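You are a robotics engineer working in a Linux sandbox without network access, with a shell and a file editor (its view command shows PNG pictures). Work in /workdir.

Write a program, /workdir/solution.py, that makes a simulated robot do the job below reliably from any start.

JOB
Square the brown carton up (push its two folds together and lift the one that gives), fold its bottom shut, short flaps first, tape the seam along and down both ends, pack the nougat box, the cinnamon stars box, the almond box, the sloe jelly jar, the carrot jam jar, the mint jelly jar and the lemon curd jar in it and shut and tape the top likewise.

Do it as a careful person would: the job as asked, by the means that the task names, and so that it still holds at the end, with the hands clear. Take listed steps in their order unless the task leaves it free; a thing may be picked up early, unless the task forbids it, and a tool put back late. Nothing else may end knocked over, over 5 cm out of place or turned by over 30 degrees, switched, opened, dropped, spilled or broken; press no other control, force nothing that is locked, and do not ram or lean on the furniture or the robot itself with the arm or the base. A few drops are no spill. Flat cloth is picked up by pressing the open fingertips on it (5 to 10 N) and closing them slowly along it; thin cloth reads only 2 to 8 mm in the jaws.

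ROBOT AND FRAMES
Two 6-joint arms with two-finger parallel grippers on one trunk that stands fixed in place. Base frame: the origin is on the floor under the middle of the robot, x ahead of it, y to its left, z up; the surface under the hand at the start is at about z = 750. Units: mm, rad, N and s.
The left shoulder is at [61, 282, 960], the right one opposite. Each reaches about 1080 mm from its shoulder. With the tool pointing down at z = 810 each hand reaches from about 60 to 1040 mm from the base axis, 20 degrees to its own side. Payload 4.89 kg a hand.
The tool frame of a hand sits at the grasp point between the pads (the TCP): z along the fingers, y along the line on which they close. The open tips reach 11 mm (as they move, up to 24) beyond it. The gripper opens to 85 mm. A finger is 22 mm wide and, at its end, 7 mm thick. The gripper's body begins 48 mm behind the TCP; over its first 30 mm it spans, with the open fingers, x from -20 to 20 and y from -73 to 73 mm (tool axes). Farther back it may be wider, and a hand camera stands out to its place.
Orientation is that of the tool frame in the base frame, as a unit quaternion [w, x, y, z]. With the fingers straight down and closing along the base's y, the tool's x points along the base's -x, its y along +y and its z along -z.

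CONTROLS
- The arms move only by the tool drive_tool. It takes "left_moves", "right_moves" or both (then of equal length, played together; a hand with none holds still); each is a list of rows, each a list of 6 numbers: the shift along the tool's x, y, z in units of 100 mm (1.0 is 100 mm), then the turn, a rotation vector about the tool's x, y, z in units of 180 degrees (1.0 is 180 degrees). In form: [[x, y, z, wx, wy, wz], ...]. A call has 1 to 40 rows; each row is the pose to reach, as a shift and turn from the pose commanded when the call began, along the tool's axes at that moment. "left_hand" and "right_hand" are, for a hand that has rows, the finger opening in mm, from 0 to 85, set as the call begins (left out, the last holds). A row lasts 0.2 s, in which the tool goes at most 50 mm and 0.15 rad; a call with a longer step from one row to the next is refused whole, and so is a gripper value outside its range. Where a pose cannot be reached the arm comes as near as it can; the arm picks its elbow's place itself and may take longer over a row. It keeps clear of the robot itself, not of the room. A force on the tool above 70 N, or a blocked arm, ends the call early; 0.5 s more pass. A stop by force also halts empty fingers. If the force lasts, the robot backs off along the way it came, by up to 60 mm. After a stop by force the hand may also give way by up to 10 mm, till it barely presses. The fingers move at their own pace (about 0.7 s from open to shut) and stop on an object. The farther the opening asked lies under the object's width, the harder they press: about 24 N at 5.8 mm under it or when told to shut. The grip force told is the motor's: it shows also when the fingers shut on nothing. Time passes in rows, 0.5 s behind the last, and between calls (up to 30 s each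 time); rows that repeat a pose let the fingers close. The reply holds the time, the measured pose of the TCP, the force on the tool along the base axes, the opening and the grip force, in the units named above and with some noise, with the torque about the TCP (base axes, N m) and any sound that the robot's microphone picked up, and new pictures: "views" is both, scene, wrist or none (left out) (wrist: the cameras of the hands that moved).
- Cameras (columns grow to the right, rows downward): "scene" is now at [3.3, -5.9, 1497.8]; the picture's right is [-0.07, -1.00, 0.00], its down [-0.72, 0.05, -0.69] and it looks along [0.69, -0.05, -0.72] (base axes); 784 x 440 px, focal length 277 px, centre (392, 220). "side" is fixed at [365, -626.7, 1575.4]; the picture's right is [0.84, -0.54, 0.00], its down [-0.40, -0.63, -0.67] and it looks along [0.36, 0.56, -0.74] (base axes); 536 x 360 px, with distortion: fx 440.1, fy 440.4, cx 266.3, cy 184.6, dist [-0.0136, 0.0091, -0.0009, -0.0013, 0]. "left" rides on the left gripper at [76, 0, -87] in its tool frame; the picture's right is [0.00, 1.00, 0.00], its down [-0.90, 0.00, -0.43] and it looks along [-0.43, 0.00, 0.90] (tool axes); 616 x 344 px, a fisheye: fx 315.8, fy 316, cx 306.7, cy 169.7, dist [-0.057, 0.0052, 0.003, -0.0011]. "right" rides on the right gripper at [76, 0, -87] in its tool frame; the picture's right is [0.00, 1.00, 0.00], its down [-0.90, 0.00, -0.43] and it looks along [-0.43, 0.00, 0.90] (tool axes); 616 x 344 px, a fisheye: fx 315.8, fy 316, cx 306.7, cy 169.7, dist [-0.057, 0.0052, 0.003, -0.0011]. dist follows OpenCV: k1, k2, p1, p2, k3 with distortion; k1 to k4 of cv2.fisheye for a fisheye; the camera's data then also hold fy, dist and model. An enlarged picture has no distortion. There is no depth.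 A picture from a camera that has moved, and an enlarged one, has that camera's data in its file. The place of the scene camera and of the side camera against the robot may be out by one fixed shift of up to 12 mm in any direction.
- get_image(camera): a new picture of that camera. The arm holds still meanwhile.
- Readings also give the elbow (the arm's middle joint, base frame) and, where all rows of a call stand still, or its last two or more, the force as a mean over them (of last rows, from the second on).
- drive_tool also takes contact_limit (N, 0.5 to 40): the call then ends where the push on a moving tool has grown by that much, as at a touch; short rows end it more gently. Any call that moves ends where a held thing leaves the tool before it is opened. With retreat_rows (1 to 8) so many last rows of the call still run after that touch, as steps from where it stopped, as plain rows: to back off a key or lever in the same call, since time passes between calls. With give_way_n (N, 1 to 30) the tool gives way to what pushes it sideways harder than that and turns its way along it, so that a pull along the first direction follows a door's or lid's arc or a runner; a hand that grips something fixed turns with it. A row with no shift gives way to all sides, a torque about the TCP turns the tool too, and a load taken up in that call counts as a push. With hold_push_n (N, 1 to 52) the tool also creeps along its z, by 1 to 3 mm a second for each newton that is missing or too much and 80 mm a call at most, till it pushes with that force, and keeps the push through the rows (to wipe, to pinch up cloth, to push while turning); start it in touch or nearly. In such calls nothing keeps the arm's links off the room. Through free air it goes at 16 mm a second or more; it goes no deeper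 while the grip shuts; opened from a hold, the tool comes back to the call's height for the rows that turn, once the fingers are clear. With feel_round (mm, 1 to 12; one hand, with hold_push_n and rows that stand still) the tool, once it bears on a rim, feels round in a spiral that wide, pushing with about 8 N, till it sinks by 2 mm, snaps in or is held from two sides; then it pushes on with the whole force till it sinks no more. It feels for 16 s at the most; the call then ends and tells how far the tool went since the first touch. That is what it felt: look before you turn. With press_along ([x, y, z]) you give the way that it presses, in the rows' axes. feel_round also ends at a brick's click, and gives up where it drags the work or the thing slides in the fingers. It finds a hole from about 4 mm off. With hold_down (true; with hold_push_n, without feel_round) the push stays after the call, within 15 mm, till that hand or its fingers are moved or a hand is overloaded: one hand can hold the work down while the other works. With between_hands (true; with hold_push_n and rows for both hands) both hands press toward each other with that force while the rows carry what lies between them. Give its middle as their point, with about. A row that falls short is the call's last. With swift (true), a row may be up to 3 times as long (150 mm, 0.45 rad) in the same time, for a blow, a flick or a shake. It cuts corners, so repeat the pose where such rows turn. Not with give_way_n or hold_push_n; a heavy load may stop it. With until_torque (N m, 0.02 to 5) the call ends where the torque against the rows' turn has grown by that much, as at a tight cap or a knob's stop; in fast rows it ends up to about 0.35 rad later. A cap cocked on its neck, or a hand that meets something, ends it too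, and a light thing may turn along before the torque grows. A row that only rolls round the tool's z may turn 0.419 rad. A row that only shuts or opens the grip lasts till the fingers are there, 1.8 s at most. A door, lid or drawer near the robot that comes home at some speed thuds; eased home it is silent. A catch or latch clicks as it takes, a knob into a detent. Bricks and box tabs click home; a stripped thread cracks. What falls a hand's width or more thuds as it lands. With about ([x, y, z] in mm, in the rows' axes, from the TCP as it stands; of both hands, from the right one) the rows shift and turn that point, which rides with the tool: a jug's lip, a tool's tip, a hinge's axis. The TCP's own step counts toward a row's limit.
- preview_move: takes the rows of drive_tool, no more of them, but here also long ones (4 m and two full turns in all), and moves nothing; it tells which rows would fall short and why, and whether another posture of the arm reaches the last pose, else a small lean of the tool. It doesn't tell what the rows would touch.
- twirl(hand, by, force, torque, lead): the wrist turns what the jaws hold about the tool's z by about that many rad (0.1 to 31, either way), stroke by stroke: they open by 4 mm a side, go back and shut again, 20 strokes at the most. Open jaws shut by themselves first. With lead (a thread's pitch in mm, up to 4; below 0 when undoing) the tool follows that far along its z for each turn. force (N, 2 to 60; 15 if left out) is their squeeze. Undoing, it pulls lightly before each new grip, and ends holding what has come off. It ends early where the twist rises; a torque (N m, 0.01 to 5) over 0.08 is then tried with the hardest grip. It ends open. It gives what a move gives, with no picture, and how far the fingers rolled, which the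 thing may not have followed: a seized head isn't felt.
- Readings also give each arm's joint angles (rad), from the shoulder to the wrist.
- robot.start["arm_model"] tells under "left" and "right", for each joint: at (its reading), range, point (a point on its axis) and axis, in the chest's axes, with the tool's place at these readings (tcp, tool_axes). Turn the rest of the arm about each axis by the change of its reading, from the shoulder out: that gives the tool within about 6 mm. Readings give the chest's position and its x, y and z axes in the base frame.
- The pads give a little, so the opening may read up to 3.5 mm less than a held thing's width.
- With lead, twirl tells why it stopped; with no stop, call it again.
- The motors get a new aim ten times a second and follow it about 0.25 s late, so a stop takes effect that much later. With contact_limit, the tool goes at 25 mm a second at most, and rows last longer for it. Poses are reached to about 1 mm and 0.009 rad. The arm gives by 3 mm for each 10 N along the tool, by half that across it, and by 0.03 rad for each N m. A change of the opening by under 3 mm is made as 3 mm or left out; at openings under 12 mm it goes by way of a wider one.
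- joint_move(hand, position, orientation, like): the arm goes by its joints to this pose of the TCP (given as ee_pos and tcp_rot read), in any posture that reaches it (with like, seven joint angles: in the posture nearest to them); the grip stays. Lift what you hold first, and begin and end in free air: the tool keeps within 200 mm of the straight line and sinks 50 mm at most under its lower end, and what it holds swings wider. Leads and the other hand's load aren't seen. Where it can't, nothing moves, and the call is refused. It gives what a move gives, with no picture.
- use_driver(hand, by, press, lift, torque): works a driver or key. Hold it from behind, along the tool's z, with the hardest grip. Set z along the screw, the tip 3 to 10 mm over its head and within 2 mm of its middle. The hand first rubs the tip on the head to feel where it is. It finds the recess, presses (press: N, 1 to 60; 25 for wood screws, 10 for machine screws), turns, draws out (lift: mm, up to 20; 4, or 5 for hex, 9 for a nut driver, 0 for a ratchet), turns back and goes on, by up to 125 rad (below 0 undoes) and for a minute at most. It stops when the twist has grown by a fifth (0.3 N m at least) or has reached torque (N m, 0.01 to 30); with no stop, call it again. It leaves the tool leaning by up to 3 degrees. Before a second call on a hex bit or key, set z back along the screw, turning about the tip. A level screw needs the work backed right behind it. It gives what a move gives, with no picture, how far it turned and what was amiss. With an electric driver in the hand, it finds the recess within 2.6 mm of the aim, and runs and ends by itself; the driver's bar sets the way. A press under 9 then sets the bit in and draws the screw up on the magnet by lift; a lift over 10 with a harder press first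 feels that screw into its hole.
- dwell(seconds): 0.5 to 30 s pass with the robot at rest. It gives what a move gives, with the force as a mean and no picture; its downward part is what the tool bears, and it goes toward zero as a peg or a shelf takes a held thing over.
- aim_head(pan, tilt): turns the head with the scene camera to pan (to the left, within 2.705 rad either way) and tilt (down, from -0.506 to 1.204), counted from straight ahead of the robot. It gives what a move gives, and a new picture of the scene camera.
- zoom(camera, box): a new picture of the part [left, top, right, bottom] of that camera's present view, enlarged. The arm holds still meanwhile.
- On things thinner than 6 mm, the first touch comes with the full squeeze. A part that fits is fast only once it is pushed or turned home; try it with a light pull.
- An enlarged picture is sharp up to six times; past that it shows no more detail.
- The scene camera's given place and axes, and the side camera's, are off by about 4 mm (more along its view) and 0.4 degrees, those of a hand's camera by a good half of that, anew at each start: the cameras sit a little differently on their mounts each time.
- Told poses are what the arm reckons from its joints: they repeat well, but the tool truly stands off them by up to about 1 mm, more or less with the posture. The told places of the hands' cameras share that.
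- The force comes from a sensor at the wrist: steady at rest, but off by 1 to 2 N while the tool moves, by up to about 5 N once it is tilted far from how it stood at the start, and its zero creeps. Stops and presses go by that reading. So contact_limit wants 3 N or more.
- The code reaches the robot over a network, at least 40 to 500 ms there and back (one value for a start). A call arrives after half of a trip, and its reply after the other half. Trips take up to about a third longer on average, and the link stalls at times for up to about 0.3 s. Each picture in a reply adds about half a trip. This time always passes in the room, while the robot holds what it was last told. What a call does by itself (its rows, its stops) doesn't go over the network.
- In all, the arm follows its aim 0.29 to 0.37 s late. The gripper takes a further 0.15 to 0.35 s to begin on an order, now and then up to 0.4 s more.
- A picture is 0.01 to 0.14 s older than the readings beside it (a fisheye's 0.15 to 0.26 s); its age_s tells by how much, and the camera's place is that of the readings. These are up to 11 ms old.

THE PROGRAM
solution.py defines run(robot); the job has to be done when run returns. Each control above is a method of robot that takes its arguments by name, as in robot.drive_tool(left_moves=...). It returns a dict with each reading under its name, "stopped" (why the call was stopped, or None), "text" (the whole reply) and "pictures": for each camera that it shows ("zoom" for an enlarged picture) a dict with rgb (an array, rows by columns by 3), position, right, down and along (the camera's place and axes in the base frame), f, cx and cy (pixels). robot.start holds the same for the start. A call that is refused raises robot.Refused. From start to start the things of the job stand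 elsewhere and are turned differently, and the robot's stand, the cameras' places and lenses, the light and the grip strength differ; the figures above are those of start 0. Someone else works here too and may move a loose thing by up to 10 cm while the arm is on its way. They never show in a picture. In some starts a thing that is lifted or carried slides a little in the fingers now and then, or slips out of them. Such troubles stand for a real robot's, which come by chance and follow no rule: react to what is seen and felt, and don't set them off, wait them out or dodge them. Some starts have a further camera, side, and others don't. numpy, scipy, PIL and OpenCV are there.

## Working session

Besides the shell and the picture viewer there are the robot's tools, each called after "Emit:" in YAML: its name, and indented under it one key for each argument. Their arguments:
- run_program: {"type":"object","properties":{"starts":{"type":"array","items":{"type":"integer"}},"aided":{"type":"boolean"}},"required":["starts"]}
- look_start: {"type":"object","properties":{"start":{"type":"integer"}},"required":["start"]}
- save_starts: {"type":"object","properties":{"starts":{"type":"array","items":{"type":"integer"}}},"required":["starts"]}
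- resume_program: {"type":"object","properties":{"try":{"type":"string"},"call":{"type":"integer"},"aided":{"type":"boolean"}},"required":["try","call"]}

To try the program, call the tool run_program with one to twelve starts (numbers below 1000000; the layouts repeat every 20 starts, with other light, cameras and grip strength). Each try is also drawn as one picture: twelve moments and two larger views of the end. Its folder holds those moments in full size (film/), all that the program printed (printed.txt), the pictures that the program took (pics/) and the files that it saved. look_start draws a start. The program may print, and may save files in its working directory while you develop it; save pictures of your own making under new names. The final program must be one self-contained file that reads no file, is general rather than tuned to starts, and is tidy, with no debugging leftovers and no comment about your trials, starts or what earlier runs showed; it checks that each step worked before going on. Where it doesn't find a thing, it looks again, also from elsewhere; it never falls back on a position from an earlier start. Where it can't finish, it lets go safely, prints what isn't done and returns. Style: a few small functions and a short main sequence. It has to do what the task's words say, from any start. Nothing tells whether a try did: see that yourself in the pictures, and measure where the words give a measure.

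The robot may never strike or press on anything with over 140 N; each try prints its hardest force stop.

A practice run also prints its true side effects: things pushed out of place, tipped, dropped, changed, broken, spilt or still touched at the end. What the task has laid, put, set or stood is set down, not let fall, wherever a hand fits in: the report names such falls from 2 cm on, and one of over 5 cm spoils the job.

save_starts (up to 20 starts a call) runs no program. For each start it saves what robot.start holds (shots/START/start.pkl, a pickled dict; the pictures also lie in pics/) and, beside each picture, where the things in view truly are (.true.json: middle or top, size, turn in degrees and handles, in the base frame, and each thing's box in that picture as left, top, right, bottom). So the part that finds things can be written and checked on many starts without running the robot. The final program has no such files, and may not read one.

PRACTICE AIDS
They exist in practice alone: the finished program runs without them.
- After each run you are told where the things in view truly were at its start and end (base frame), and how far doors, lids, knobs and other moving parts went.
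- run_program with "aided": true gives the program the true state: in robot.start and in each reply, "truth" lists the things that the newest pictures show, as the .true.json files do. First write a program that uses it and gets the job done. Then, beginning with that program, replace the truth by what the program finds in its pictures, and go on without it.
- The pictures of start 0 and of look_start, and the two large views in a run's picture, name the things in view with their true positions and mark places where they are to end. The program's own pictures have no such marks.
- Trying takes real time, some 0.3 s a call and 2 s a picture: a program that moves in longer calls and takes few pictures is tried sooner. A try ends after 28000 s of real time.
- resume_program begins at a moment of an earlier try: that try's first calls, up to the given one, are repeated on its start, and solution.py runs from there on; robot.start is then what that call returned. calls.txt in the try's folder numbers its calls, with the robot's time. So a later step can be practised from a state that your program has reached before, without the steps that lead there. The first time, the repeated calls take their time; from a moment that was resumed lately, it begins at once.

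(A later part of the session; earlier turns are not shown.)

```bash
cd /workdir && ls n/ && wc -l n/*.py && cat /tmp/a /tmp/b | tr '|' '\n' | sort | paste - - - | head -60; cat /tmp/new_see.txt
```

```text
dbg.py
eyes.py
lib.py
main.py
open.py
pack.py
pv.py
pv2.py
pv3.py
pv4.py
see.py
shut.py
spy.py
x1.py
x10.py
x11.py
x2.py
x3.py
x4.py
x5.py
x6.py
x7.py
x9.py
xf.py
   61 n/dbg.py
  118 n/eyes.py
  182 n/lib.py
   50 n/main.py
  121 n/open.py
  171 n/pack.py
   37 n/pv.py
   13 n/pv2.py
   17 n/pv3.py
   24 n/pv4.py
  199 n/see.py
  192 n/shut.py
   78 n/spy.py
   59 n/x1.py
   59 n/x10.py
   47 n/x11.py
   42 n/x2.py
   29 n/x3.py
   35 n/x4.py
   41 n/x5.py
   20 n/x6.py
   26 n/x7.py
   26 n/x9.py
    9 n/xf.py
 1656 total
 	 carr l169 L e1 y0 q33 s94 U e-- q0 	 carr l170 L e2 y-1 q32 s56 U e-- q0 
 carr l174 L e0 y1 q33 s72 U e243 q20 	 carr l177 L e18 y-1 q35 s19 U e-- q0 	 carr l230 L e2 y-1 q27 s53 U e191 q14 
 carr l236 L e3 y1 q32 s28 U e156 q19 	 carr l239 L e2 y3 q27 s69 U e179 q20 	 carr l253 L e2 y0 q28 s25 U e89 q15 
 carr l359 L e1 y1 q34 s69 U e-- q0 	 carr l365X L e29 y7 q11 s9 U e-- q0 	 carr l376 L e2 y2 q30 s50 U e-- q0 
 carr l397X L e-- y0 q0 s0 U e-- q0 	 carr z1025 L e528 y-114 q17 s31 U e334 q18 	 carr z926 L e346 y133 q15 s38 U e394 q22 
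 carr z957 L e634 y-131 q18 s34 U e737 q18 	 carr z988 L e540 y-175 q29 s50 U e106 q29 	 cinn r172 L e1 y1 q41 s100 U e-- q0 
 cinn r175 L e1 y-0 q44 s100 U e-- q0 	 cinn r218 L e2 y0 q48 s100 U e-- q0 	 cinn r246 L e1 y-0 q45 s100 U e-- q0 
 cinn r246 L e1 y-1 q47 s100 U e-- q0 	 cinn r259 L e2 y-1 q40 s100 U e-- q0 	 cinn r370 L e0 y0 q49 s100 U e-- q0 
 cinn r397X L e57 y-90 q18 s50 U e-- q0 	 cinn r400X L e57 y90 q17 s50 U e-- q0 	 cinn z1055 L e3 y-1 q43 s94 U e71 q33 
 cinn z1069 L e2 y-0 q44 s100 U e76 q41 	 cinn z943 L e3 y0 q45 s100 U e62 q36 	 cinn z993 L e3 y1 q43 s91 U e61 q32 
 lemo l167 L e2 y-0 q38 s72 U e157 q19 	 lemo l171 L e12 y-91 q26 s50 U e-- q0 	 lemo l248 L e2 y-0 q43 s97 U e-- q0 
 lemo l249 L e1 y0 q41 s72 U e138 q6 	 lemo l282 L e1 y-1 q33 s75 U e20 q11 	 lemo l284 L e1 y-1 q31 s72 U e21 q10 
 lemo l366 L e2 y3 q33 s59 U e-- q0 	 lemo l390 L e45 y105 q12 s62 U e-- q0 	 lemo l427X L e61 y-4 q17 s41 U e-- q0 
 lemo l428X L e61 y-4 q17 s41 U e-- q0 	 lemo l449X L e-- y0 q0 s0 U e-- q0 	 lemo l450X L e-- y0 q0 s0 U e-- q0 
 lemo l557X L e-- y0 q0 s0 U e-- q0 	 lemo l558X L e-- y0 q0 s0 U e-- q0 	 lemo r707X L e-- y0 q0 s0 U e-- q0 
 lemo r708X L e-- y0 q0 s0 U e-- q0 	 lemo r721X L e-- y0 q0 s0 U e-- q0 	 lemo r722X L e-- y0 q0 s0 U e-- q0 
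 lemo r792X L e-- y0 q0 s0 U e-- q0 	 lemo r794X L e-- y0 q0 s0 U e-- q0 	 lemo z1021 L e5 y2 q42 s72 U e148 q22 
 lemo z1072 L e21 y-82 q25 s100 U e799 q16 	 lemo z1145 L e0 y-0 q28 s62 U e561 q25 	 lemo z1145 L e0 y-1 q28 s59 U e570 q21 
 mint l168 L e1 y0 q36 s75 U e128 q11 	 mint l171 L e2 y2 q29 s81 U e-- q0 	 mint l173 L e1 y-0 q28 s66 U e-- q0 
 mint l173 L e2 y-1 q30 s44 U e147 q34 	 mint l247 L e0 y1 q35 s66 U e-- q0 	 mint l248 L e0 y-1 q38 s53 U e-- q0 
 mint l252 L e2 y-1 q35 s78 U e-- q0 	 mint l252 L e2 y0 q35 s28 U e182 q12 	 mint l365 L e13 y-85 q21 s44 U e-- q0 
 mint l371X L e50 y-98 q15 s0 U e-- q0 	 mint l383 L e32 y2 q21 s19 U e-- q0 	 mint l418X L e-- y0 q0 s0 U e-- q0 
 mint z1000 L e2 y0 q37 s81 U e65 q43 	 mint z1064 L e1 y4 q22 s53 U e166 q23 	 mint z1128 L e57 y44 q24 s38 U e141 q29 
 mint z951 L e8 y11 q21 s44 U e143 q18 	 noug r170 L e2 y-0 q44 s100 U e137 q26 	 noug r172 L e1 y0 q41 s100 U e-- q0 
 noug r178 L e2 y0 q42 s100 U e54 q33 	 noug r179 L e0 y0 q42 s100 U e80 q48 	 noug r180 L e1 y-2 q47 s84 U e107 q21 
 noug r182 L e1 y-0 q40 s100 U e111 q39 	 noug r237 L e2 y-1 q45 s100 U e146 q45 	 noug r238 L e1 y0 q46 s100 U e106 q43 
 noug r245 L e1 y0 q44 s100 U e118 q38 	 noug r252 L e1 y-0 q47 s100 U e101 q26 	 noug r254 L e2 y0 q47 s100 U e80 q28 
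 noug r377 L e1 y-1 q52 s100 U e99 q26 	 noug r383X L e-- y0 q0 s0 U e-- q0 	 noug r383X L e14 y89 q37 s0 U e-- q0 
 noug r387 L e3 y-1 q48 s91 U e-- q0 	 noug r390 L e131 y79 q25 s3 U e-- q0 	 noug r390X L e4 y-3 q44 s91 U e29 q34 
 noug z1004 L e4 y-1 q44 s91 U e66 q28 	 noug z1017 L e4 y-0 q40 s88 U e67 q31 	 noug z1044 L e5 y1 q43 s91 U e68 q42 
 noug z908 L e3 y-1 q41 s91 U e52 q30 	 noug z955 L e3 y-0 q44 s100 U e59 q33 	 noug z991 L e3 y1 q44 s97 U e62 q30 
 sloe l168 L e1 y-2 q32 s97 U e244 q22 	 sloe l172 L e3 y-0 q33 s100 U e91 q15 	 sloe l173 L e7 y-180 q31 s6 U e158 q11 
 sloe l230 L e1 y3 q24 s59 U e125 q20 	 sloe l237 L e3 y1 q28 s84 U e103 q14 	 sloe l265 L e4 y-3 q32 s53 U e56 q31 
 sloe l366X L e-- y0 q0 s0 U e-- q0 	 sloe l368 L e1 y-2 q29 s69 U e-- q0 	 sloe l386 L e48 y15 q15 s0 U e-- q0 
 sloe z1061 L e20 y-148 q23 s9 U e323 q18 	 sloe z915 L e2 y-1 q31 s78 U e780 q16 	 sloe z978 L e2 y-1 q32 s66 U e278 q22 
noug r254 L e2 y-1 q45 s91 U e94 q25 		
PAPERS = dict(zip(BOXES, (RED, BLUE, WHITE)))


def look_of(name, lying):
    """A thing from above: outlines, coloured patches, the height of their origin, headings to try, least scores."""
    if name == GUN:
        handle = np.array([-125, -26.3, -10])
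        return ([ring(55), ring(38), oblong(132, 21) + handle], [(np.r_[ring(28), oblong(100, 6) + handle], RED)],
                53, range(0, 360, 3), 0.7, 0.32)
    if name in BOXES and lying:
        border = np.r_[oblong(48, 5) + [0, 23, 17], oblong(48, 5) + [0, -23, 17]]
        return ([oblong(62, 60) + [0, 0, 17], oblong(50, 33) + [0, 0, 17]], [(border, PAPERS[name])], 17, range(0, 180, 12), 0.7, 0.3)
    if name in BOXES:
        return [oblong(62, 34)], [(np.r_[oblong(48, 26), oblong(22, 12)], PAPERS[name])], 60, range(0, 180, 12), 0.7, 0.32
    if lying:
        patches = [(oblong(26, 22) + [0, 11, 17], FILLINGS[name]), (oblong(26, 4) + [0, -26, 19], GOLD)]
        return [saddle(22.5, -32, -21), saddle(21.5, -8, 29)], patches, 25, range(0, 360, 12), 0.3, 0.22
    return [ring(22.3)], [(ring(15.6), GOLD)], 64, [0], 0.7, 0.32
```

```bash
cd /workdir && cat n/lib.py n/see.py
```

```text
"""Two arms set a flat carton up, tape its bottom, pack it, and shut and tape its top."""
import re
from contextlib import suppress
from functools import partial
from itertools import chain, product

import cv2
import numpy as np
from scipy.optimize import linear_sum_assignment
from scipy.spatial.transform import Rotation

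HANDS = ('left', 'right')
SIDE = {'left': 1, 'right': -1}
BOARD = 762
BOXES = ('nougat box', 'cinnamon stars box', 'almond box')
JARS = ('sloe jelly jar', 'carrot jam jar', 'mint jelly jar', 'lemon curd jar')
GUN = 'tape gun'
HEIGHT = {**dict.fromkeys(BOXES, 60), **dict.fromkeys(JARS, 64), GUN: 53}


class Failed(Exception):
    """A step did not work."""


def require(condition, trouble):
    if not condition:
        raise Failed(trouble)


# ---------------------------------------------------------------- poses (4 x 4, mm and degrees)

inv, norm = np.linalg.inv, np.linalg.norm


def shift(x=0.0, y=0.0, z=0.0):
    pose = np.eye(4)
    pose[:3, 3] = x, y, z
    return pose


def turn(axis, degrees):
    pose = np.eye(4)
    pose[:3, :3] = Rotation.from_euler(axis, degrees, degrees=True).as_matrix()
    return pose


def sin(degrees):
    return np.sin(np.radians(degrees))


def cos(degrees):
    return np.cos(np.radians(degrees))


def yaw_of(pose):
    return np.degrees(np.arctan2(pose[1, 0], pose[0, 0]))


def is_lying(pose):
    return pose[2, 2] < 0.5


def apart(a, b):
    return norm((a - b)[:3, 3])


def rotvec(a, b):
    return Rotation.from_matrix(a[:3, :3].T @ b[:3, :3]).as_rotvec()


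def blend(a, b, part):
    pose = a.copy()
    pose[:3, 3] += part * (b - a)[:3, 3]
    pose[:3, :3] = a[:3, :3] @ Rotation.from_rotvec(part * rotvec(a, b)).as_matrix()
    return pose


def tip(opening=0):
    """From the fingertips back to the TCP."""
    return shift(z=13 * (opening / 85) ** 2 - 24)


DOWN = turn('y', 180)
PARKED = {hand: shift(540, 20 + 340 * side, 1130) @ turn('z', -60 * side) @ DOWN for hand, side in SIDE.items()}


def unwound(start, end):
    """The way from one downward pose to another on which the wrist does not wind up."""
    a, b = (yaw_of(pose @ DOWN) for pose in (start, end))
    return [shift(*(start + end)[:3, 3] / 2) @ turn('z', (a + b) / 2) @ DOWN] * int(abs(a - b) > 150) + [end]


# ---------------------------------------------------------------- the two arms

class Arms:
    def __init__(self, robot):
        self.robot, self.reply = robot, robot.start
        self.aim = {hand: self.pose(hand) for hand in HANDS}
        self.carrying = set()
        self.heard = ''

    def pose(self, hand):
        pose = shift(*self.reply[hand + '_ee_pos'])
        pose[:3, :3] = Rotation.from_quat(np.roll(self.reply[hand + '_tcp_rot'], -1)).as_matrix()
        return pose

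    def force(self, hand):
        return np.array(self.reply[hand + '_ft_force'])

    def width(self, hand):
        return self.reply[hand + '_gripper_width']

    def moved(self, hand, x=0.0, y=0.0, z=0.0):
        return shift(x, y, z) @ self.aim[hand]

    def move(self, left=None, right=None, grip=None, step=48, **options):
        """Take the hands through their poses side by side; true if a touch ended the move."""
        goals = {hand: np.reshape(poses, (-1, 4, 4)) for hand, poses in zip(HANDS, (left, right)) if poses is not None}
        rows = {hand: [self.aim[hand]] for hand in goals}
        for k in range(max(map(len, goals.values()))):
            legs = {hand: (rows[hand][-1], poses[min(k, len(poses) - 1)]) for hand, poses in goals.items()}
            count = int(max(max(apart(a, b) / step, norm(rotvec(a, b)) / 0.145) for a, b in legs.values())) + 1
            for hand, (a, b) in legs.items():
                rows[hand] += [blend(a, b, (i + 1) / count) for i in range(count)]
        options.update({hand + '_hand': float(opening) for hand, opening in (grip or {}).items()})
        return any(self.drive({hand: poses[first:first + 40] for hand, poses in rows.items()}, options)
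                   for first in range(1, len(rows[hand]), 40))

    def drive(self, rows, options):
        moves = {hand + '_moves': [[*map(float, (inv(self.aim[hand]) @ pose)[:3, 3] / 100),
                                    *map(float, rotvec(self.aim[hand], pose) / np.pi)] for pose in poses]
                 for hand, poses in rows.items()}
        self.reply = self.robot.drive_tool(**moves, **options)
        text, stopped = self.reply['text'], self.reply['stopped'] or ''
        self.heard += ' '.join(re.findall('heard: .*', text))
        touched = 'as much as was asked' in stopped
        short = 'out of reach' in text and max(apart(self.pose(hand), poses[-1]) for hand, poses in rows.items())
        for hand, poses in rows.items():
            self.aim[hand] = poses[-1].copy()
            if touched:
                self.aim[hand][:3, 3] = self.pose(hand)[:3, 3]
        if short > 3 or stopped and not touched:
            self.aim = {hand: self.pose(hand) for hand in HANDS}
        parted = re.search(r'row (\d+) \((\w+) hand\): the held thing left', stopped)
        if parted and parted[2] not in self.carrying:      # fingertips that only pressed on something came off it
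            return self.move(**{hand: poses[int(parted[1]) - 1:] for hand, poses in rows.items()}, **options)
        if parted:
            self.carrying.remove(parted[2])
        require(touched or not stopped, stopped)
        require(touched or short < 15, 'a pose was out of reach')
        return touched

    def grip(self, **openings):
        self.move(**{hand: [self.aim[hand]] * 3 for hand in openings}, grip=openings)

    def settle(self, *hands):
        """Let hands that are in free air come to rest, and go on from where they truly are."""
        self.reply = self.robot.dwell(seconds=0.5)
        for hand in hands:
            self.aim[hand] = shift(*(self.pose(hand) - self.aim[hand])[:3, 3]) @ self.aim[hand]

    def park(self, *hands):
        """Go straight up clear of the work, then aside, out of the scene camera's view."""
        ways = {hand: [self.moved(hand, z=max(0, 1020 - self.aim[hand][2, 3])), *unwound(self.aim[hand], PARKED[hand])]
                for hand in hands if apart(self.aim[hand], PARKED[hand]) > 5}
        if ways:
            self.move(**ways)

    def close_in(self, hand, near, grasp):
        """Go the last bit to a grasp by feel, in case something is in the way."""
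        self.move(**{hand: [near, grasp]}, contact_limit=6)
        require(apart(self.pose(hand), grasp) < 4, 'the fingers met something on their way')

    def press_down(self, hand, newtons):
        """Go down till the hand bears on the work with about that force."""
        for _ in range(4):
            missing = newtons - self.force(hand)[2]
            if abs(missing) < 0.2 * newtons:
                return
            self.move(**{hand: [self.moved(hand, z=-np.clip(0.35 * missing, -5, 5))] * 2})
        require(self.force(hand)[2] > newtons / 2, 'the hand found nothing to press on')

# ---------------------------------------------------------------- pictures

class View:
    """A picture with its camera, and the direction and strength of its edges."""

    def __init__(self, picture, correction=np.eye(4)):
        self.camera = picture
        self.eye = (correction @ [*picture['position'], 1])[:3]
        self.axes = np.array([picture[axis] for axis in ('right', 'down', 'along')]) @ correction[:3, :3].T
        self.logs = np.log(cv2.GaussianBlur(picture['rgb'].astype(np.float32), (0, 0), 0.9) + 12)
        bright = self.logs.mean(axis=2, keepdims=True)
        channels = np.dstack([bright, 1.5 * (self.logs - bright)])
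        slope = cv2.Sobel(channels, -1, 1, 0) / 8 + 1j * cv2.Sobel(channels, -1, 0, 1) / 8
        doubled = (slope ** 2).sum(axis=2)
        nearby = cv2.dilate(np.abs(doubled), np.ones((5, 5)))
        doubled /= nearby + 0.04 * np.sqrt(nearby) + 1e-9
        self.edges = np.dstack([doubled.real, doubled.imag]).astype(np.float32)
        self.fisheye = picture.get('model') == 'fisheye'

    def pixels(self, points):
        """Where points are in the picture, as column + 1j * row."""
        camera = self.camera
        x, y, z = np.moveaxis((points - self.eye) @ self.axes.T, -1, 0)
        scale = 1 / np.maximum(z, 1)
        if self.fisheye:
            off_axis = np.hypot(x, y) + 1e-9
            angle = np.arctan2(off_axis, z).clip(max=1.5)
            scale = angle * np.polyval([*camera['dist'][::-1], 1], angle ** 2) / off_axis
        return camera['cx'] + camera['f'] * x * scale + 1j * (camera['cy'] + camera.get('fy', camera['f']) * y * scale)

    def read(self, image, pixels):
        rows = np.pad(pixels.ravel(), (0, -pixels.size % 1024)).reshape(-1, 1024)
        values = cv2.remap(image, rows.real.astype(np.float32), rows.imag.astype(np.float32), cv2.INTER_LINEAR)
        return values.reshape(-1, image.shape[2])[:pixels.size].reshape(*pixels.shape, -1)

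    def tint(self, points):
        """How much redder (real part) and bluer (imaginary part) than green the points look."""
        return self.read(self.logs, self.pixels(points)) @ [1, -1 - 1j, 1j]

    def coloured(self, points, colour):
        hue, leeway, palest, deepest = colour
        tint = self.tint(points) * np.exp(-1j * np.radians(hue))
        return (abs(np.angle(tint, deg=True)) < leeway) & (abs(tint) > palest) & (abs(tint) < deepest)

    def agreement(self, points, ways, blur):
        """How plainly an edge runs through each point along its way; blur in mm."""
        pixels = self.pixels(points)
        way = (self.pixels(points + ways) - pixels) ** 2
        sigma = max(0.5, blur * self.camera['f'] / norm(points.reshape(-1, 3)[0] - self.eye))
        edges = self.read(cv2.GaussianBlur(self.edges, (0, 0), sigma), pixels)
        return -(edges[..., 0] * way.real + edges[..., 1] * way.imag) / (np.abs(way) + 1e-12)

    def frames(self, points):
        pixels, (height, width) = self.pixels(points), self.edges.shape[:2]
        return (abs(pixels.real / width - 0.5) < 0.49) & (abs(pixels.imag / height - 0.5) < 0.49)

    def shows(self, points, panels):
        """Which points are in the picture and behind none of the panels."""
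        u, v = panels[:, 1] - panels[:, 0], panels[:, -1] - panels[:, 0]
        to_panel = np.linalg.pinv(np.stack([u, v, np.cross(u, v)], axis=1))
        start, sight = (points - panels[:, :1]) @ to_panel, (self.eye - points) @ to_panel
        part = -start[..., 2] / (sight[..., 2] + 1e-15)
        hit = (start + part[..., None] * sight)[..., :2]
        hidden = ((part > 0.006) & (np.abs(hit - 0.5).max(axis=-1) < 0.5)).any(axis=0)
        return ~hidden & self.frames(points)


def dots(panels):
    """Points along the borders of panels, and the border's direction at each."""
    sides = np.roll(panels, -1, axis=-2) - panels
    count = 32 // panels.shape[-2]
    points = panels[..., None, :] + sides[..., None, :] * (np.arange(count)[:, None] + 0.5) / count
    ways = np.broadcast_to(sides[..., None, :] / 50, points.shape)
    return points.reshape(len(panels), -1, 3), ways.reshape(len(panels), -1, 3)


def fit(view, shape, guesses, spread, blur=5):
    """The values near the guesses for which shape's outline lies best on the picture's edges, and how well."""
    random = np.random.default_rng(0)
    best, spread = np.atleast_2d(guesses).astype(float), np.array(spread, float)
    for stage in range(10):
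        tries = best[np.arange(len(best) + 400) % len(best)]
        mixed = (tries - random.permutation(tries)) * 0.7 * (stage > 0)
        tries[len(best):] += (mixed + spread * random.uniform(-1, 1, tries.shape))[len(best):]
        panels = shape(tries)
        points, ways = dots(panels)
        shown = view.shows(points[0], panels[0])
        if shown.mean() < 0.3:
            return best[0], 0
        scores = view.agreement(points[:, shown], ways[:, shown], blur).mean(axis=1)
        best, spread, blur = tries[np.argsort(-scores)[:20]], spread * 0.65, blur * 0.78
    return best[0], scores.max()


def placed(values, local):
    """local moved and turned by each row of values: x, y, z and yaw come first there."""
    x, y, z, yaw = values.T[:4, :, None, None]
    ground = (local[..., 0] + 1j * local[..., 1]) * np.exp(1j * np.radians(yaw)) + x + 1j * y
    return np.stack([ground.real, ground.imag, local[..., 2] + z + 0 * ground.real], axis=-1)


def ring(radius):
    angles = np.arange(16) * 22.5
    return 1.01 * radius * np.c_[cos(angles), sin(angles), 0 * angles]


def oblong(length, width):
    corners = np.array([(-1, -1, 0), (1, -1, 0), (1, 1, 0), (-1, 1, 0), (-1, -1, 0)]) * [length / 2, width / 2, 0]
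    return np.concatenate([np.linspace(a, b, 4, endpoint=False) for a, b in zip(corners, corners[1:])])


def carton_panels(values, posture):
    """Walls and flaps. values: x, y, z under the middle, yaw, the walls' angle, and how far the right,
    far, left and near upper flaps are folded. posture: 'lying', 'bottom up' or 'upright'."""
    short = 72.5 * np.exp(1j * np.radians(values[:, 4:5]))
    start = np.array([-105, 105, 105, -105]) + np.array([-1, -1, 1, 1]) * short
    end = np.roll(start, -1, axis=1)
    out = -1j * (end - start) / abs(end - start)
    a, b, hinge = start + 2.8 * out, end + 2.8 * out, np.array([48, 44, 48, 44]) + 0 * out.real
    ground, up = [np.stack([a, b, b, a], -1)], [np.stack([-hinge, -hinge, hinge, hinge], -1)]
    a, b = a + 2j * out, b - 2j * out
    for sign, fold in ((1, values[:, 5:9]), (-1, 0))[:1 if posture == 'upright' else 2]:
        reach, rim = -75.5 * sin(fold) * out, hinge + 2 * abs(sin(fold))
        ground.append(np.stack([a, b, b + reach, a + reach], -1))
        up.append(sign * np.stack([rim, rim] + [rim + 75.5 * cos(fold)] * 2, -1))
    ground, up = np.hstack(ground), np.hstack(up)
    if posture == 'lying':
        return placed(values, np.stack([-up, -ground.real, ground.imag + short.imag[..., None] + 3], -1))
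    return placed(values, np.stack([ground.real, ground.imag, up + (50 if posture == 'upright' else 121.5)], -1))


def grid(middle, radius, step):
    steps = np.arange(-radius, radius + 1, step)
    x, y = (a.ravel() for a in np.meshgrid(steps, steps))
    return (np.c_[x, y, 0 * x] + middle)[np.hypot(x, y) <= radius]


# Colours: hue, its leeway, least and most depth.
RED, BLUE, WHITE, GOLD = (-12, 16, 0.6, 3), (127, 30, 0.3, 3), (-65, 30, 0, 0.4), (-75, 11, 0.7, 1.3)
CARD = (-67, 14, 0.25, 0.95)
FILLINGS = dict(zip(JARS, ((10, 50, 0.1, 0.6), (-55, 11, 0.8, 3), (-125, 25, 0.45, 3), (-88, 9, 0.7, 3))))
BOX, LID, HANDLE = oblong(62, 34), ring(22.3), np.array([-125, -26.3, -10])
# The tops of the loose things: outlines, points inside, their colour, height, and headings to try.
TOPS = {**{name: ([BOX], np.r_[0.78 * BOX, 0.35 * BOX], colour, 60, range(0, 180, 12))
           for name, colour in zip(BOXES, (RED, BLUE, WHITE))},
        **{name: ([LID], 0.7 * LID, GOLD, 64, [0]) for name in JARS},
        GUN: ([ring(55), ring(38), oblong(132, 21) + HANDLE], np.r_[ring(28), oblong(100, 6) + HANDLE], RED, 53,
              range(0, 360, 3))}


def fit_top(view, name, guesses, depth=0):
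    """The pose of a thing's top, or None if its outline is not there."""
    shape = partial(placed, local=np.array(TOPS[name][0]))
    values, score = fit(view, shape, guesses, [3, 3, depth, 4 * (name not in JARS)], 2.5)
    enough = 0.35 if TOPS[name][2] is WHITE else 0.32 if view.fisheye else 0.25
    return shift(*values[:3]) @ turn('z', values[3]) if score > enough else None


def refit_top(view, name, pose, within=12, depth=0):
    """A top close to where it was seen before; its colour may be lost in a glare."""
    spots = np.r_[pose[None, :3, 3], grid(pose[:3, 3], within, 3)]
    seen = fit_top(view, name, np.c_[spots, [yaw_of(pose)] * len(spots)], depth)
    return seen if seen is not None and apart(seen, pose) < within + depth + 4 else None


def find_top(view, name, spots):
    """A top above any of the spots on the board."""
    _, inside, colour, height, headings = TOPS[name]
    spots = spots + [0, 0, height]
    spots = spots[view.frames(spots) & (view.coloured(spots[:, None] + ring(10)[::4], colour).sum(axis=1) > 2)]
    if not len(spots):
        return None
    guesses = np.c_[np.repeat(spots, len(headings), axis=0), np.tile(headings, len(spots))]
    share = view.coloured(placed(guesses, inside[None]), colour).mean(axis=(1, 2))
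    return fit_top(view, name, guesses[share > share.max() - 0.1]) if share.max() > 0.7 else None


def name_jars(view, lids):
    """Tell the jars apart by what shows through the glass."""
    glass = np.array([(-24 * cos(a), 24 * sin(a), z) for a in range(-70, 71, 10) for z in range(-56, -21, 4)])
    shares = [[view.coloured(lid[:3, 3] + glass, FILLINGS[name]).mean() for lid in lids] for name in JARS]
    return {name: lids[k] for name, k in zip(JARS, linear_sum_assignment(np.sqrt(shares), maximize=True)[1])}


def fit_carton(view, posture, guess, within, turns):
    """The values of carton_panels near a guess, and how well they fit."""
    shape = partial(carton_panels, posture=posture)
    guesses = np.array([(*spot, guess[3] + a, *guess[4:]) for spot in grid(guess[:3], within, 10) for a in turns])
    brown = view.coloured(shape(guesses).mean(axis=2), CARD).mean(axis=1)
    values, _ = fit(view, shape, np.r_[[guess], guesses[np.argsort(-brown)[:3000]]], [7, 7, 0, 4, 8, 0, 0, 0, 0])
    return fit(view, shape, values, [2, 2, 0, 1, 1.5] + [3 * (posture != 'lying')] * 4, 2)


def camera_error(view, seen, true):
    """The turn and shift of a camera by which its lines of sight to two seen points meet the true ones."""
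    twist = turn('z', np.angle(complex(*(true[1] - true[0])[:2]) / complex(*(seen[1] - seen[0])[:2]), deg=True))
    eye, *seen = (twist[:3, :3] @ point for point in (view.eye, *seen))
    across = [np.eye(3) - np.outer(point - eye, point - eye) / norm(point - eye) ** 2 for point in seen]
    return shift(*np.linalg.solve(sum(across), sum(a @ (t - s) for a, t, s in zip(across, true, seen)))) @ twist
```

```bash
cd /workdir && cat n/eyes.py n/pack.py n/main.py
```

```text
# ---------------------------------------------------------------- finding things

# How far the right, far, left and near upper flaps stand folded.
OPEN, SPREAD, CREASED, SHUT = (0, 0, 0, 0), (-35, 0, -35, 0), (45, 88, 50, 88), (90, 90, 90, 90)
# States of the carton: posture, the walls' angle, flaps.
FLAT, TUBE, STANDING = ('lying', 2, OPEN), ('lying', 35, OPEN), ('bottom up', 90, OPEN)


class Eyes:
    """The cameras, and where they last saw the carton and the loose things."""

    def __init__(self, arms):
        self.arms, self.robot = arms, arms.robot
        self.head = View(self.robot.start['pictures']['scene'])
        self.correction, self.offset = np.eye(4), {hand: np.zeros(3) for hand in HANDS}
        self.carton, self.state, self.angle = shift(600, 0, BOARD), FLAT, 0
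        self.things, self.borrowed, self.home, self.spots = {}, {}, None, []

    def scene(self, half=190):
        """An enlarged picture round the carton, that many mm up and down from it."""
        middle, (height, width) = self.carton[:3, 3] + [0, 0, 90], self.head.edges.shape[:2]
        centre = self.head.pixels(middle)
        corner = half * self.head.camera['f'] / norm(middle - self.head.eye) * (width / height + 1j)
        box = [int(np.clip(part, 0, most)) for pixel in (centre - corner, centre + corner)
               for part, most in ((pixel.real, width), (pixel.imag, height))]
        return View(self.robot.zoom(camera='scene', box=box)['pictures']['zoom'], self.correction)

    def hand(self, hand):
        self.arms.settle(hand)
        picture = self.robot.get_image(camera=hand)['pictures'][hand]
        return View(picture, shift(*self.arms.pose(hand)[:3, :3] @ self.offset[hand]))

    def top(self):
        """The middle of the face that is to be shut, x along its seam."""
        return self.carton @ shift(z=100 if self.state[0] == 'upright' else 171)

    def flaps(self, *folds):
        return [(self.state[0], 90, fold) for fold in folds]

    def find_carton(self, *states):
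        """Find the carton; true if it is in the first of the states, and not in one of the others."""
        for half, within, turns in ((190, 60, range(-14, 15, 7)), (330, 240, range(-42, 43, 7))):
            view, place = self.scene(half), (*self.carton[:3, 3], yaw_of(self.carton))
            fits = [fit_carton(view, posture, (*place, angle, *folds), within, turns) for posture, angle, folds in states]
            best = np.argmax([score + 0.02 * (k == 0) for k, (_, score) in enumerate(fits)])
            values, score = fits[best]
            if score > 0.22:
                self.carton, self.state, self.angle = shift(*values[:3]) @ turn('z', values[3]), states[best], values[4]
                return best == 0
        raise Failed('the carton was not found')

    def seek(self, name, view):
        """Find a thing on the board in this view; failing that, in the views of a sweep."""
        spots = grid(self.home[:3, 3], 540, 4)
        spots = spots[abs(spots[:, 0] - self.home[0, 3]) < 215]
        for other in self.things.keys() - {name}:
            spots = spots[norm(spots[:, :2] - self.things[other][:2, 3], axis=1) > 55]
        for view in chain([view], self.sweep()):
            found = find_top(view, name, spots[norm(spots - view.eye, axis=1) < 400] if view.fisheye else spots)
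            if found is not None:
                self.things[name] = found
                return
        raise Failed(f'the {name} was not found')

    def sweep(self):
        self.arms.park(*HANDS)
        yield self.scene(330)
        for x, tilt in ((660, 0), (500, 0), (660, -35)):
            self.arms.move(*(shift(x, 280 * SIDE[hand], 1060) @ turn('y', tilt) @ DOWN for hand in HANDS))
            yield from map(self.hand, HANDS)

    def confirm(self, name, hand):
        """Look at a thing from close by; true if it still is where it was seen."""
        view = self.hand(hand)
        seen = refit_top(view, name, self.things[name])
        if seen is None:
            self.seek(name, view)
        else:
            self.things[name] = seen
        return seen is not None


def survey(arms, eyes):
    """Find the flat carton and all the loose things."""
    arms.park(*HANDS)
    eyes.find_carton(FLAT)
    view, eyes.things, eyes.home = eyes.scene(330), {}, eyes.carton
    for name in (GUN, *JARS, *BOXES):
        eyes.seek(name, view)
    eyes.things.update(name_jars(view, [eyes.things[name] for name in JARS]))
    eyes.spots = [eyes.things[name][:2, 3] for name in (*BOXES, *JARS)]


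def calibrate(arms, eyes):
    """Each hand looks at a round thing from opposite sides, which shows where its camera and the thing truly are.
    The scene camera is then set by those two things."""
    survey(arms, eyes)
    names = {'left': min(JARS, key=lambda name: apart(eyes.things[name], shift(450, 450, BOARD))), 'right': GUN}
    before, looks = [eyes.things[name] for name in names.values()], {hand: [] for hand in HANDS}
    for heading in (-90, 90):
        over = [shift(*top[:3, 3]) @ turn('z', heading * SIDE[hand]) @ DOWN @ shift(z=-110) for hand, top in zip(HANDS, before)]
        arms.move(*([shift(z=60) @ pose, pose] if heading < 0 else unwound(arms.aim[hand], pose) for hand, pose in zip(HANDS, over)),
                  grip={'left': 65, 'right': 65})
        for hand, top in zip(HANDS, before):
            seen = refit_top(eyes.hand(hand), names[hand], top, 27, 7)
            require(seen is not None, f'the {names[hand]} has been moved')
            looks[hand].append((seen[:3, 3], arms.pose(hand)[:3, :3]))
    arms.park(*HANDS)
    view = eyes.scene(330)
    after = [refit_top(view, name, eyes.things[name]) for name in names.values()]
    require(all(a is not None and apart(a, b) < 3 for a, b in zip(after, before)), 'a thing has been moved')
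    true = [np.r_[(looks[hand][0][0] + looks[hand][1][0])[:2] / 2, top[2, 3]] for hand, top in zip(HANDS, before)]
    for hand, place in zip(HANDS, true):
        eyes.offset[hand] = np.mean([(place - seen) @ axes for seen, axes in looks[hand]], axis=0)
    eyes.correction = camera_error(view, [top[:3, 3] for top in after], true)


# ---------------------------------------------------------------- turning over and packing

def turn_over(arms, eyes):
    """Both hands take the carton by its long walls and turn it over, a quarter at a time."""
    def hands(frame, lean, gap):
        return [frame @ turn('y', lean) @ shift(y=SIDE[hand] * (76.5 + gap)) @ turn('x', -35 * SIDE[hand])
                @ turn('z', -90 * SIDE[hand]) @ DOWN @ tip(45) @ shift(11) for hand in HANDS]

    def move(*steps, **options):
        arms.move(*zip(*(hands(*step) for step in steps)), **options)

    def squeeze(frame):
        free, gap = arms.force('left')[1] - arms.force('right')[1], -2
        for _ in range(4):
            move((frame, -60, gap), (frame, -60, gap), step=5)
            missing = 11 - (arms.force('left')[1] - arms.force('right')[1] - free) / 2
            gap -= 0.22 * missing
            if abs(missing) < 5:
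                return gap
        raise Failed('the hands found no hold on the carton')

    over, spot = ('upright', 90, OPEN), work_spot(eyes)
    if not eyes.find_carton(('bottom up', 90, SHUT), over):
        return
    move((eyes.carton @ shift(-30, 0, 260), -20, 90), (eyes.carton @ shift(z=125), -60, 40), grip={'left': 45, 'right': 45})
    for start, below, beside in ((eyes.carton, 111, 109), (spot, 109, 60)):
        at = start @ shift(z=below)
        move((at, -60, 20), (at, -60, 10), (at, -60, 10))
        gap = squeeze(at)
        move((shift(z=10) @ at, -60, gap),
             *((blend(start, spot, a / 90) @ shift(z=below * cos(a) + beside * sin(a) + 14), a - 60, gap)
               for a in np.linspace(7.5, 90, 12)), (spot @ shift(z=beside + 8), 30, gap))
        move(*((spot @ shift(z=beside + z), 30, gap) for z in (4, 1, 0, 0)))
        move((spot @ shift(z=beside), 30, 6), (spot @ shift(z=beside + 5), 30, 20))
    move((spot @ shift(z=130), 25, 35), (spot @ shift(z=230), 0, 50))
    eyes.carton = spot
    require(eyes.find_carton(over, ('bottom up', 90, SHUT)), 'the carton did not turn over')


def spread_long_flaps(arms, eyes):
    """Bend both long flaps outward, out of the hands' way."""
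    if not eyes.find_carton(*eyes.flaps(OPEN, SPREAD)):
        return
    arc = [(74.5 + 52 * sin(a) - 2 * cos(a), 52 * cos(a) + 2 * sin(a) - 2) for a in (0, 15, 30, 45, 58, 70, 80, 80)]
    path = [(100, 125), (58, 105), (56, 75), (58, 52), *arc, (112, 40), (100, 70), (110, 130)]
    arms.move(*([from_side(hand, eyes.top(), *point, 10) @ shift(-11) for point in path] for hand in HANDS),
              grip={'left': 0, 'right': 0})
    arms.park(*HANDS)
    require(eyes.find_carton(*eyes.flaps(SPREAD, OPEN)), 'the long flaps did not stay open')


# Places in the carton: x, y and the ways (yaw, tilt) in which the hand fits in there.
BOX_PLACES = ((0, 46, ((90, -12), (-90, 25))), (0, -46, ((-90, -12), (90, 25))), (0, 0, ((90, 8), (-90, 8))))
JAR_PLACES = ((65, -29, ((-36, -26),)), (65, 29, ((36, -26),)), (-65, -29, ((36, 26),)), (-65, 29, ((-36, 26),)))


def place_for(eyes, name):
    """Boxes go across the middle. Jars go in the corners, the farthest jars in the far ones."""
    if name in BOXES:
        return BOX_PLACES[BOXES.index(name)]
    left = sorted(JARS[JARS.index(name):], key=lambda jar: -eyes.things[jar][0, 3])
    packed = [eyes.things[jar] for jar in JARS[:JARS.index(name)]]
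    free = [place for place in JAR_PLACES if all(apart(eyes.carton @ shift(*place[:2], 72), jar) > 28 for jar in packed)]
    return free[left.index(name)]


def ease(eyes, name, hand, grasp, width):
    """How many mm a grasp leaves to other things, to the ends of the arm's reach and to the wrist's stop."""
    wrist = (grasp @ [0, 0, -242, 1])[:3] - [61, 282 * SIDE[hand], 880]
    across = np.cross([0, 0, 1], wrist)
    offset = np.cross(grasp[:3, 2], across)
    reach = norm(wrist - 100 * offset / norm(offset))
    roll = max(abs(np.degrees(np.arctan2(*across @ grasp[:3, :2]))), abs(yaw_of(grasp @ DOWN)))
    others = blocks(eyes, name) + [(eyes.carton @ shift(z=172), (109, 120))]
    return min(20, room(grasp, width + 15, others), 795 - reach, reach - 290, 2 * (170 - roll))


def hand_for(eyes, thing):
    return 'left' if thing[1, 3] > eyes.carton[1, 3] else 'right'


def width_of(name, hold):
    return 50 if name in JARS else 62 if abs(hold[0, 1]) > 0.5 else 34


def choose_grip(eyes, name, thing):
    """The best way to pack a thing that stands there: its ease, the hand's pose on the thing, the thing's in the carton."""
    x, y, ways = place_for(eyes, name)
    grips = []
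    for heading, (yaw, tilt) in product(range(0, 360, 15) if name in JARS else (90, 270), ways):
        hold = turn('z', heading) @ shift(z=2 if name in JARS else -5) @ turn('y', tilt) @ DOWN
        spare, start = ease(eyes, name, hand_for(eyes, thing), thing @ hold, width_of(name, hold)), yaw_of(thing @ hold @ DOWN)
        place = shift(x, y, HEIGHT[name] + 8) @ turn('z', yaw - heading)
        grips.append((spare - abs(start - yaw) / 40 - abs(start) / 60, spare, hold, place))
    return max(grips, key=lambda grip: grip[0])[1:]


def lifted(eyes, grasp):
    """Above the flaps, and still within reach."""
    return shift(min(0, eyes.carton[0, 3] + 150 - grasp[0, 3]), 0, 197) @ grasp


def take(arms, eyes, name, hand, hold):
    """Grip a thing, hold being the hand's pose on it; false if the hand's camera finds it elsewhere."""
    grasp, width = eyes.things[name] @ hold, width_of(name, hold)
    arms.park(*set(HANDS) - {hand})
    arms.move(**{hand: [*unwound(arms.aim[hand], lifted(eyes, grasp)), grasp @ shift(z=-110), grasp @ shift(z=-55)]},
              grip={hand: width + 15})
    if not eyes.confirm(name, hand):
        arms.move(**{hand: [arms.moved(hand, z=max(0, 1020 - arms.aim[hand][2, 3]))]})
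        return False
    grasp = eyes.things[name] @ hold
    arms.close_in(hand, grasp @ shift(z=-42), grasp)
    arms.grip(**{hand: 0 if name in JARS else width - 4.5})
    require(arms.reply[hand + '_grasp_force'] > 0.8 and abs(arms.width(hand) - width + 2) < 5, f'the fingers missed the {name}')
    return True


def lower(arms, hand, goal):
    """Lower a thing into its place by feel. Where it catches, lift it and try a little aside."""
    for aside in ((0, 0), (0, 0), (4, 0), (-4, 0), (0, 4), (0, -4)):
        arms.move(**{hand: [shift(*aside, 76) @ goal] * 2})
        arms.move(**{hand: shift(*aside, -5) @ goal}, contact_limit=5)
        if arms.pose(hand)[2, 3] < goal[2, 3] + 20:
            return
        arms.move(**{hand: arms.moved(hand, z=15)})
    raise Failed('there is no room to set it down')


def carry(arms, eyes, name, hand, hold, place, inward=(0, 0)):
    """Take the gripped thing over the flaps to its place and let go; the hand comes down that much aside at first."""
    grasp, goal = arms.aim[hand], place @ hold
    high, over = lifted(eyes, grasp), shift(*inward) @ goal
    arms.carrying = {hand}
    arms.move(**{hand: [shift(z=20) @ grasp, shift(z=80) @ grasp, high, *unwound(high, shift(z=190) @ over), shift(z=90) @ goal]})
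    lower(arms, hand, goal)
    arms.carrying, eyes.things[name] = set(), place
    arms.grip(**{hand: width_of(name, hold) + 7})
    arms.move(**{hand: [arms.moved(hand, z=25), shift(z=150) @ over]})


def stand_free(arms, eyes, name):
    """Stand a thing that has toppled, or is hemmed in, on one of the spots where the loose things stood at first."""
    thing, hand = eyes.things[name], hand_for(eyes, eyes.things[name])
    ends = (0, 90, 180, 270) if name in BOXES and is_lying(thing) else (0,)
    grips = product([thing @ shift(z=-30) @ turn('y', a) @ shift(z=30) for a in ends],
                    [turn('z', heading) @ shift(z=-22) @ turn('y', tilt) @ DOWN @ shift(z=-12)
                     for tilt in (0, -25, 25, -45, 45, -60, 60) for heading in range(0, 360, 15 if name in JARS else 90)])
    grips = [(top, hold) for top, hold in grips if (top @ hold)[2, 2] < -0.7 and abs((top @ hold)[2, 1]) < 0.1]
    eyes.things[name], hold = max(grips, key=lambda grip: ease(eyes, name, hand, grip[0] @ grip[1], width_of(name, grip[1])))
    others = [top for other, top in eyes.things.items() if other != name]
    spots = [shift(*spot, BOARD + HEIGHT[name]) for spot in sorted(eyes.spots, key=lambda spot: norm(spot - thing[:2, 3]))]
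    places = [spot @ turn('z', a) for spot in spots if all(apart(spot, top) > 70 for top in others) for a in range(0, 360, 30)]
    require(places, f'there is no free spot for the {name}')
    place = max(places, key=lambda place: min(12, ease(eyes, name, hand, place @ hold, width_of(name, hold)),
                                              choose_grip(eyes, name, place)[0]))
    if take(arms, eyes, name, hand, hold):
        carry(arms, eyes, name, hand, hold, place)


def pack(arms, eyes, name):
    for _ in range(5):
        thing = eyes.things[name]
        hand, (spare, hold, place) = hand_for(eyes, thing), choose_grip(eyes, name, thing)
        if is_lying(thing) or spare < 0:
            stand_free(arms, eyes, name)
        elif take(arms, eyes, name, hand, hold):
            eyes.find_carton(eyes.state)
            return carry(arms, eyes, name, hand, hold, eyes.carton @ place, -0.3 * place[:2, 3])
    raise Failed(f'the {name} does not stay where it was seen')

# ---------------------------------------------------------------- the job

def let_go(arms):
    """Set down what the hands carry, open them and take them out of the way."""
    carrying, arms.carrying = arms.carrying, set()
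    if carrying:
        arms.move(**{hand: arms.moved(hand, z=BOARD + 30 - arms.aim[hand][2, 3]) for hand in carrying}, contact_limit=5)
    arms.grip(**{hand: min(85, arms.width(hand) + 10) for hand in HANDS})
    for hand in HANDS:
        try:
            arms.move(**{hand: arms.aim[hand] @ shift(z=-50)})
        except Failed:
            arms.move(**{hand: arms.moved(hand, 20, 0, 30)})
    arms.park(*HANDS)


def park(arms, eyes):
    arms.park(*HANDS)


STEPS = (('set the cameras', calibrate), ('find the things', survey),
         ('square the carton up', square_up), ('stand it bottom up', stand_up),
         ('fold the bottom shut', fold_shut), ('tape the bottom', tape_shut),
         ('turn the carton over', turn_over), ('open the top', spread_long_flaps),
         *((f'pack the {name}', partial(pack, name=name)) for name in (*BOXES, *JARS)), ('clear the carton', park),
         ('fold the top shut', fold_shut), ('tape the top', tape_shut), ('take the hands away', park))


def worked(step, arms, eyes):
    """Try a step up to three times, with the hands freed after each failure."""
    for _ in range(3):
        try:
            step(arms, eyes)
            return True
        except (Failed, arms.robot.Refused) as trouble:
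            print('Trouble:', trouble)
            with suppress(Failed, arms.robot.Refused):
                let_go(arms)
    return False


def run(robot):
    arms = Arms(robot)
    eyes = Eyes(arms)
    for done, (_, step) in enumerate(STEPS):
        if not worked(step, arms, eyes):
            print('Not done:', '; '.join(task for task, _ in STEPS[done:]))
            return
    print('The carton is packed and taped.')
```

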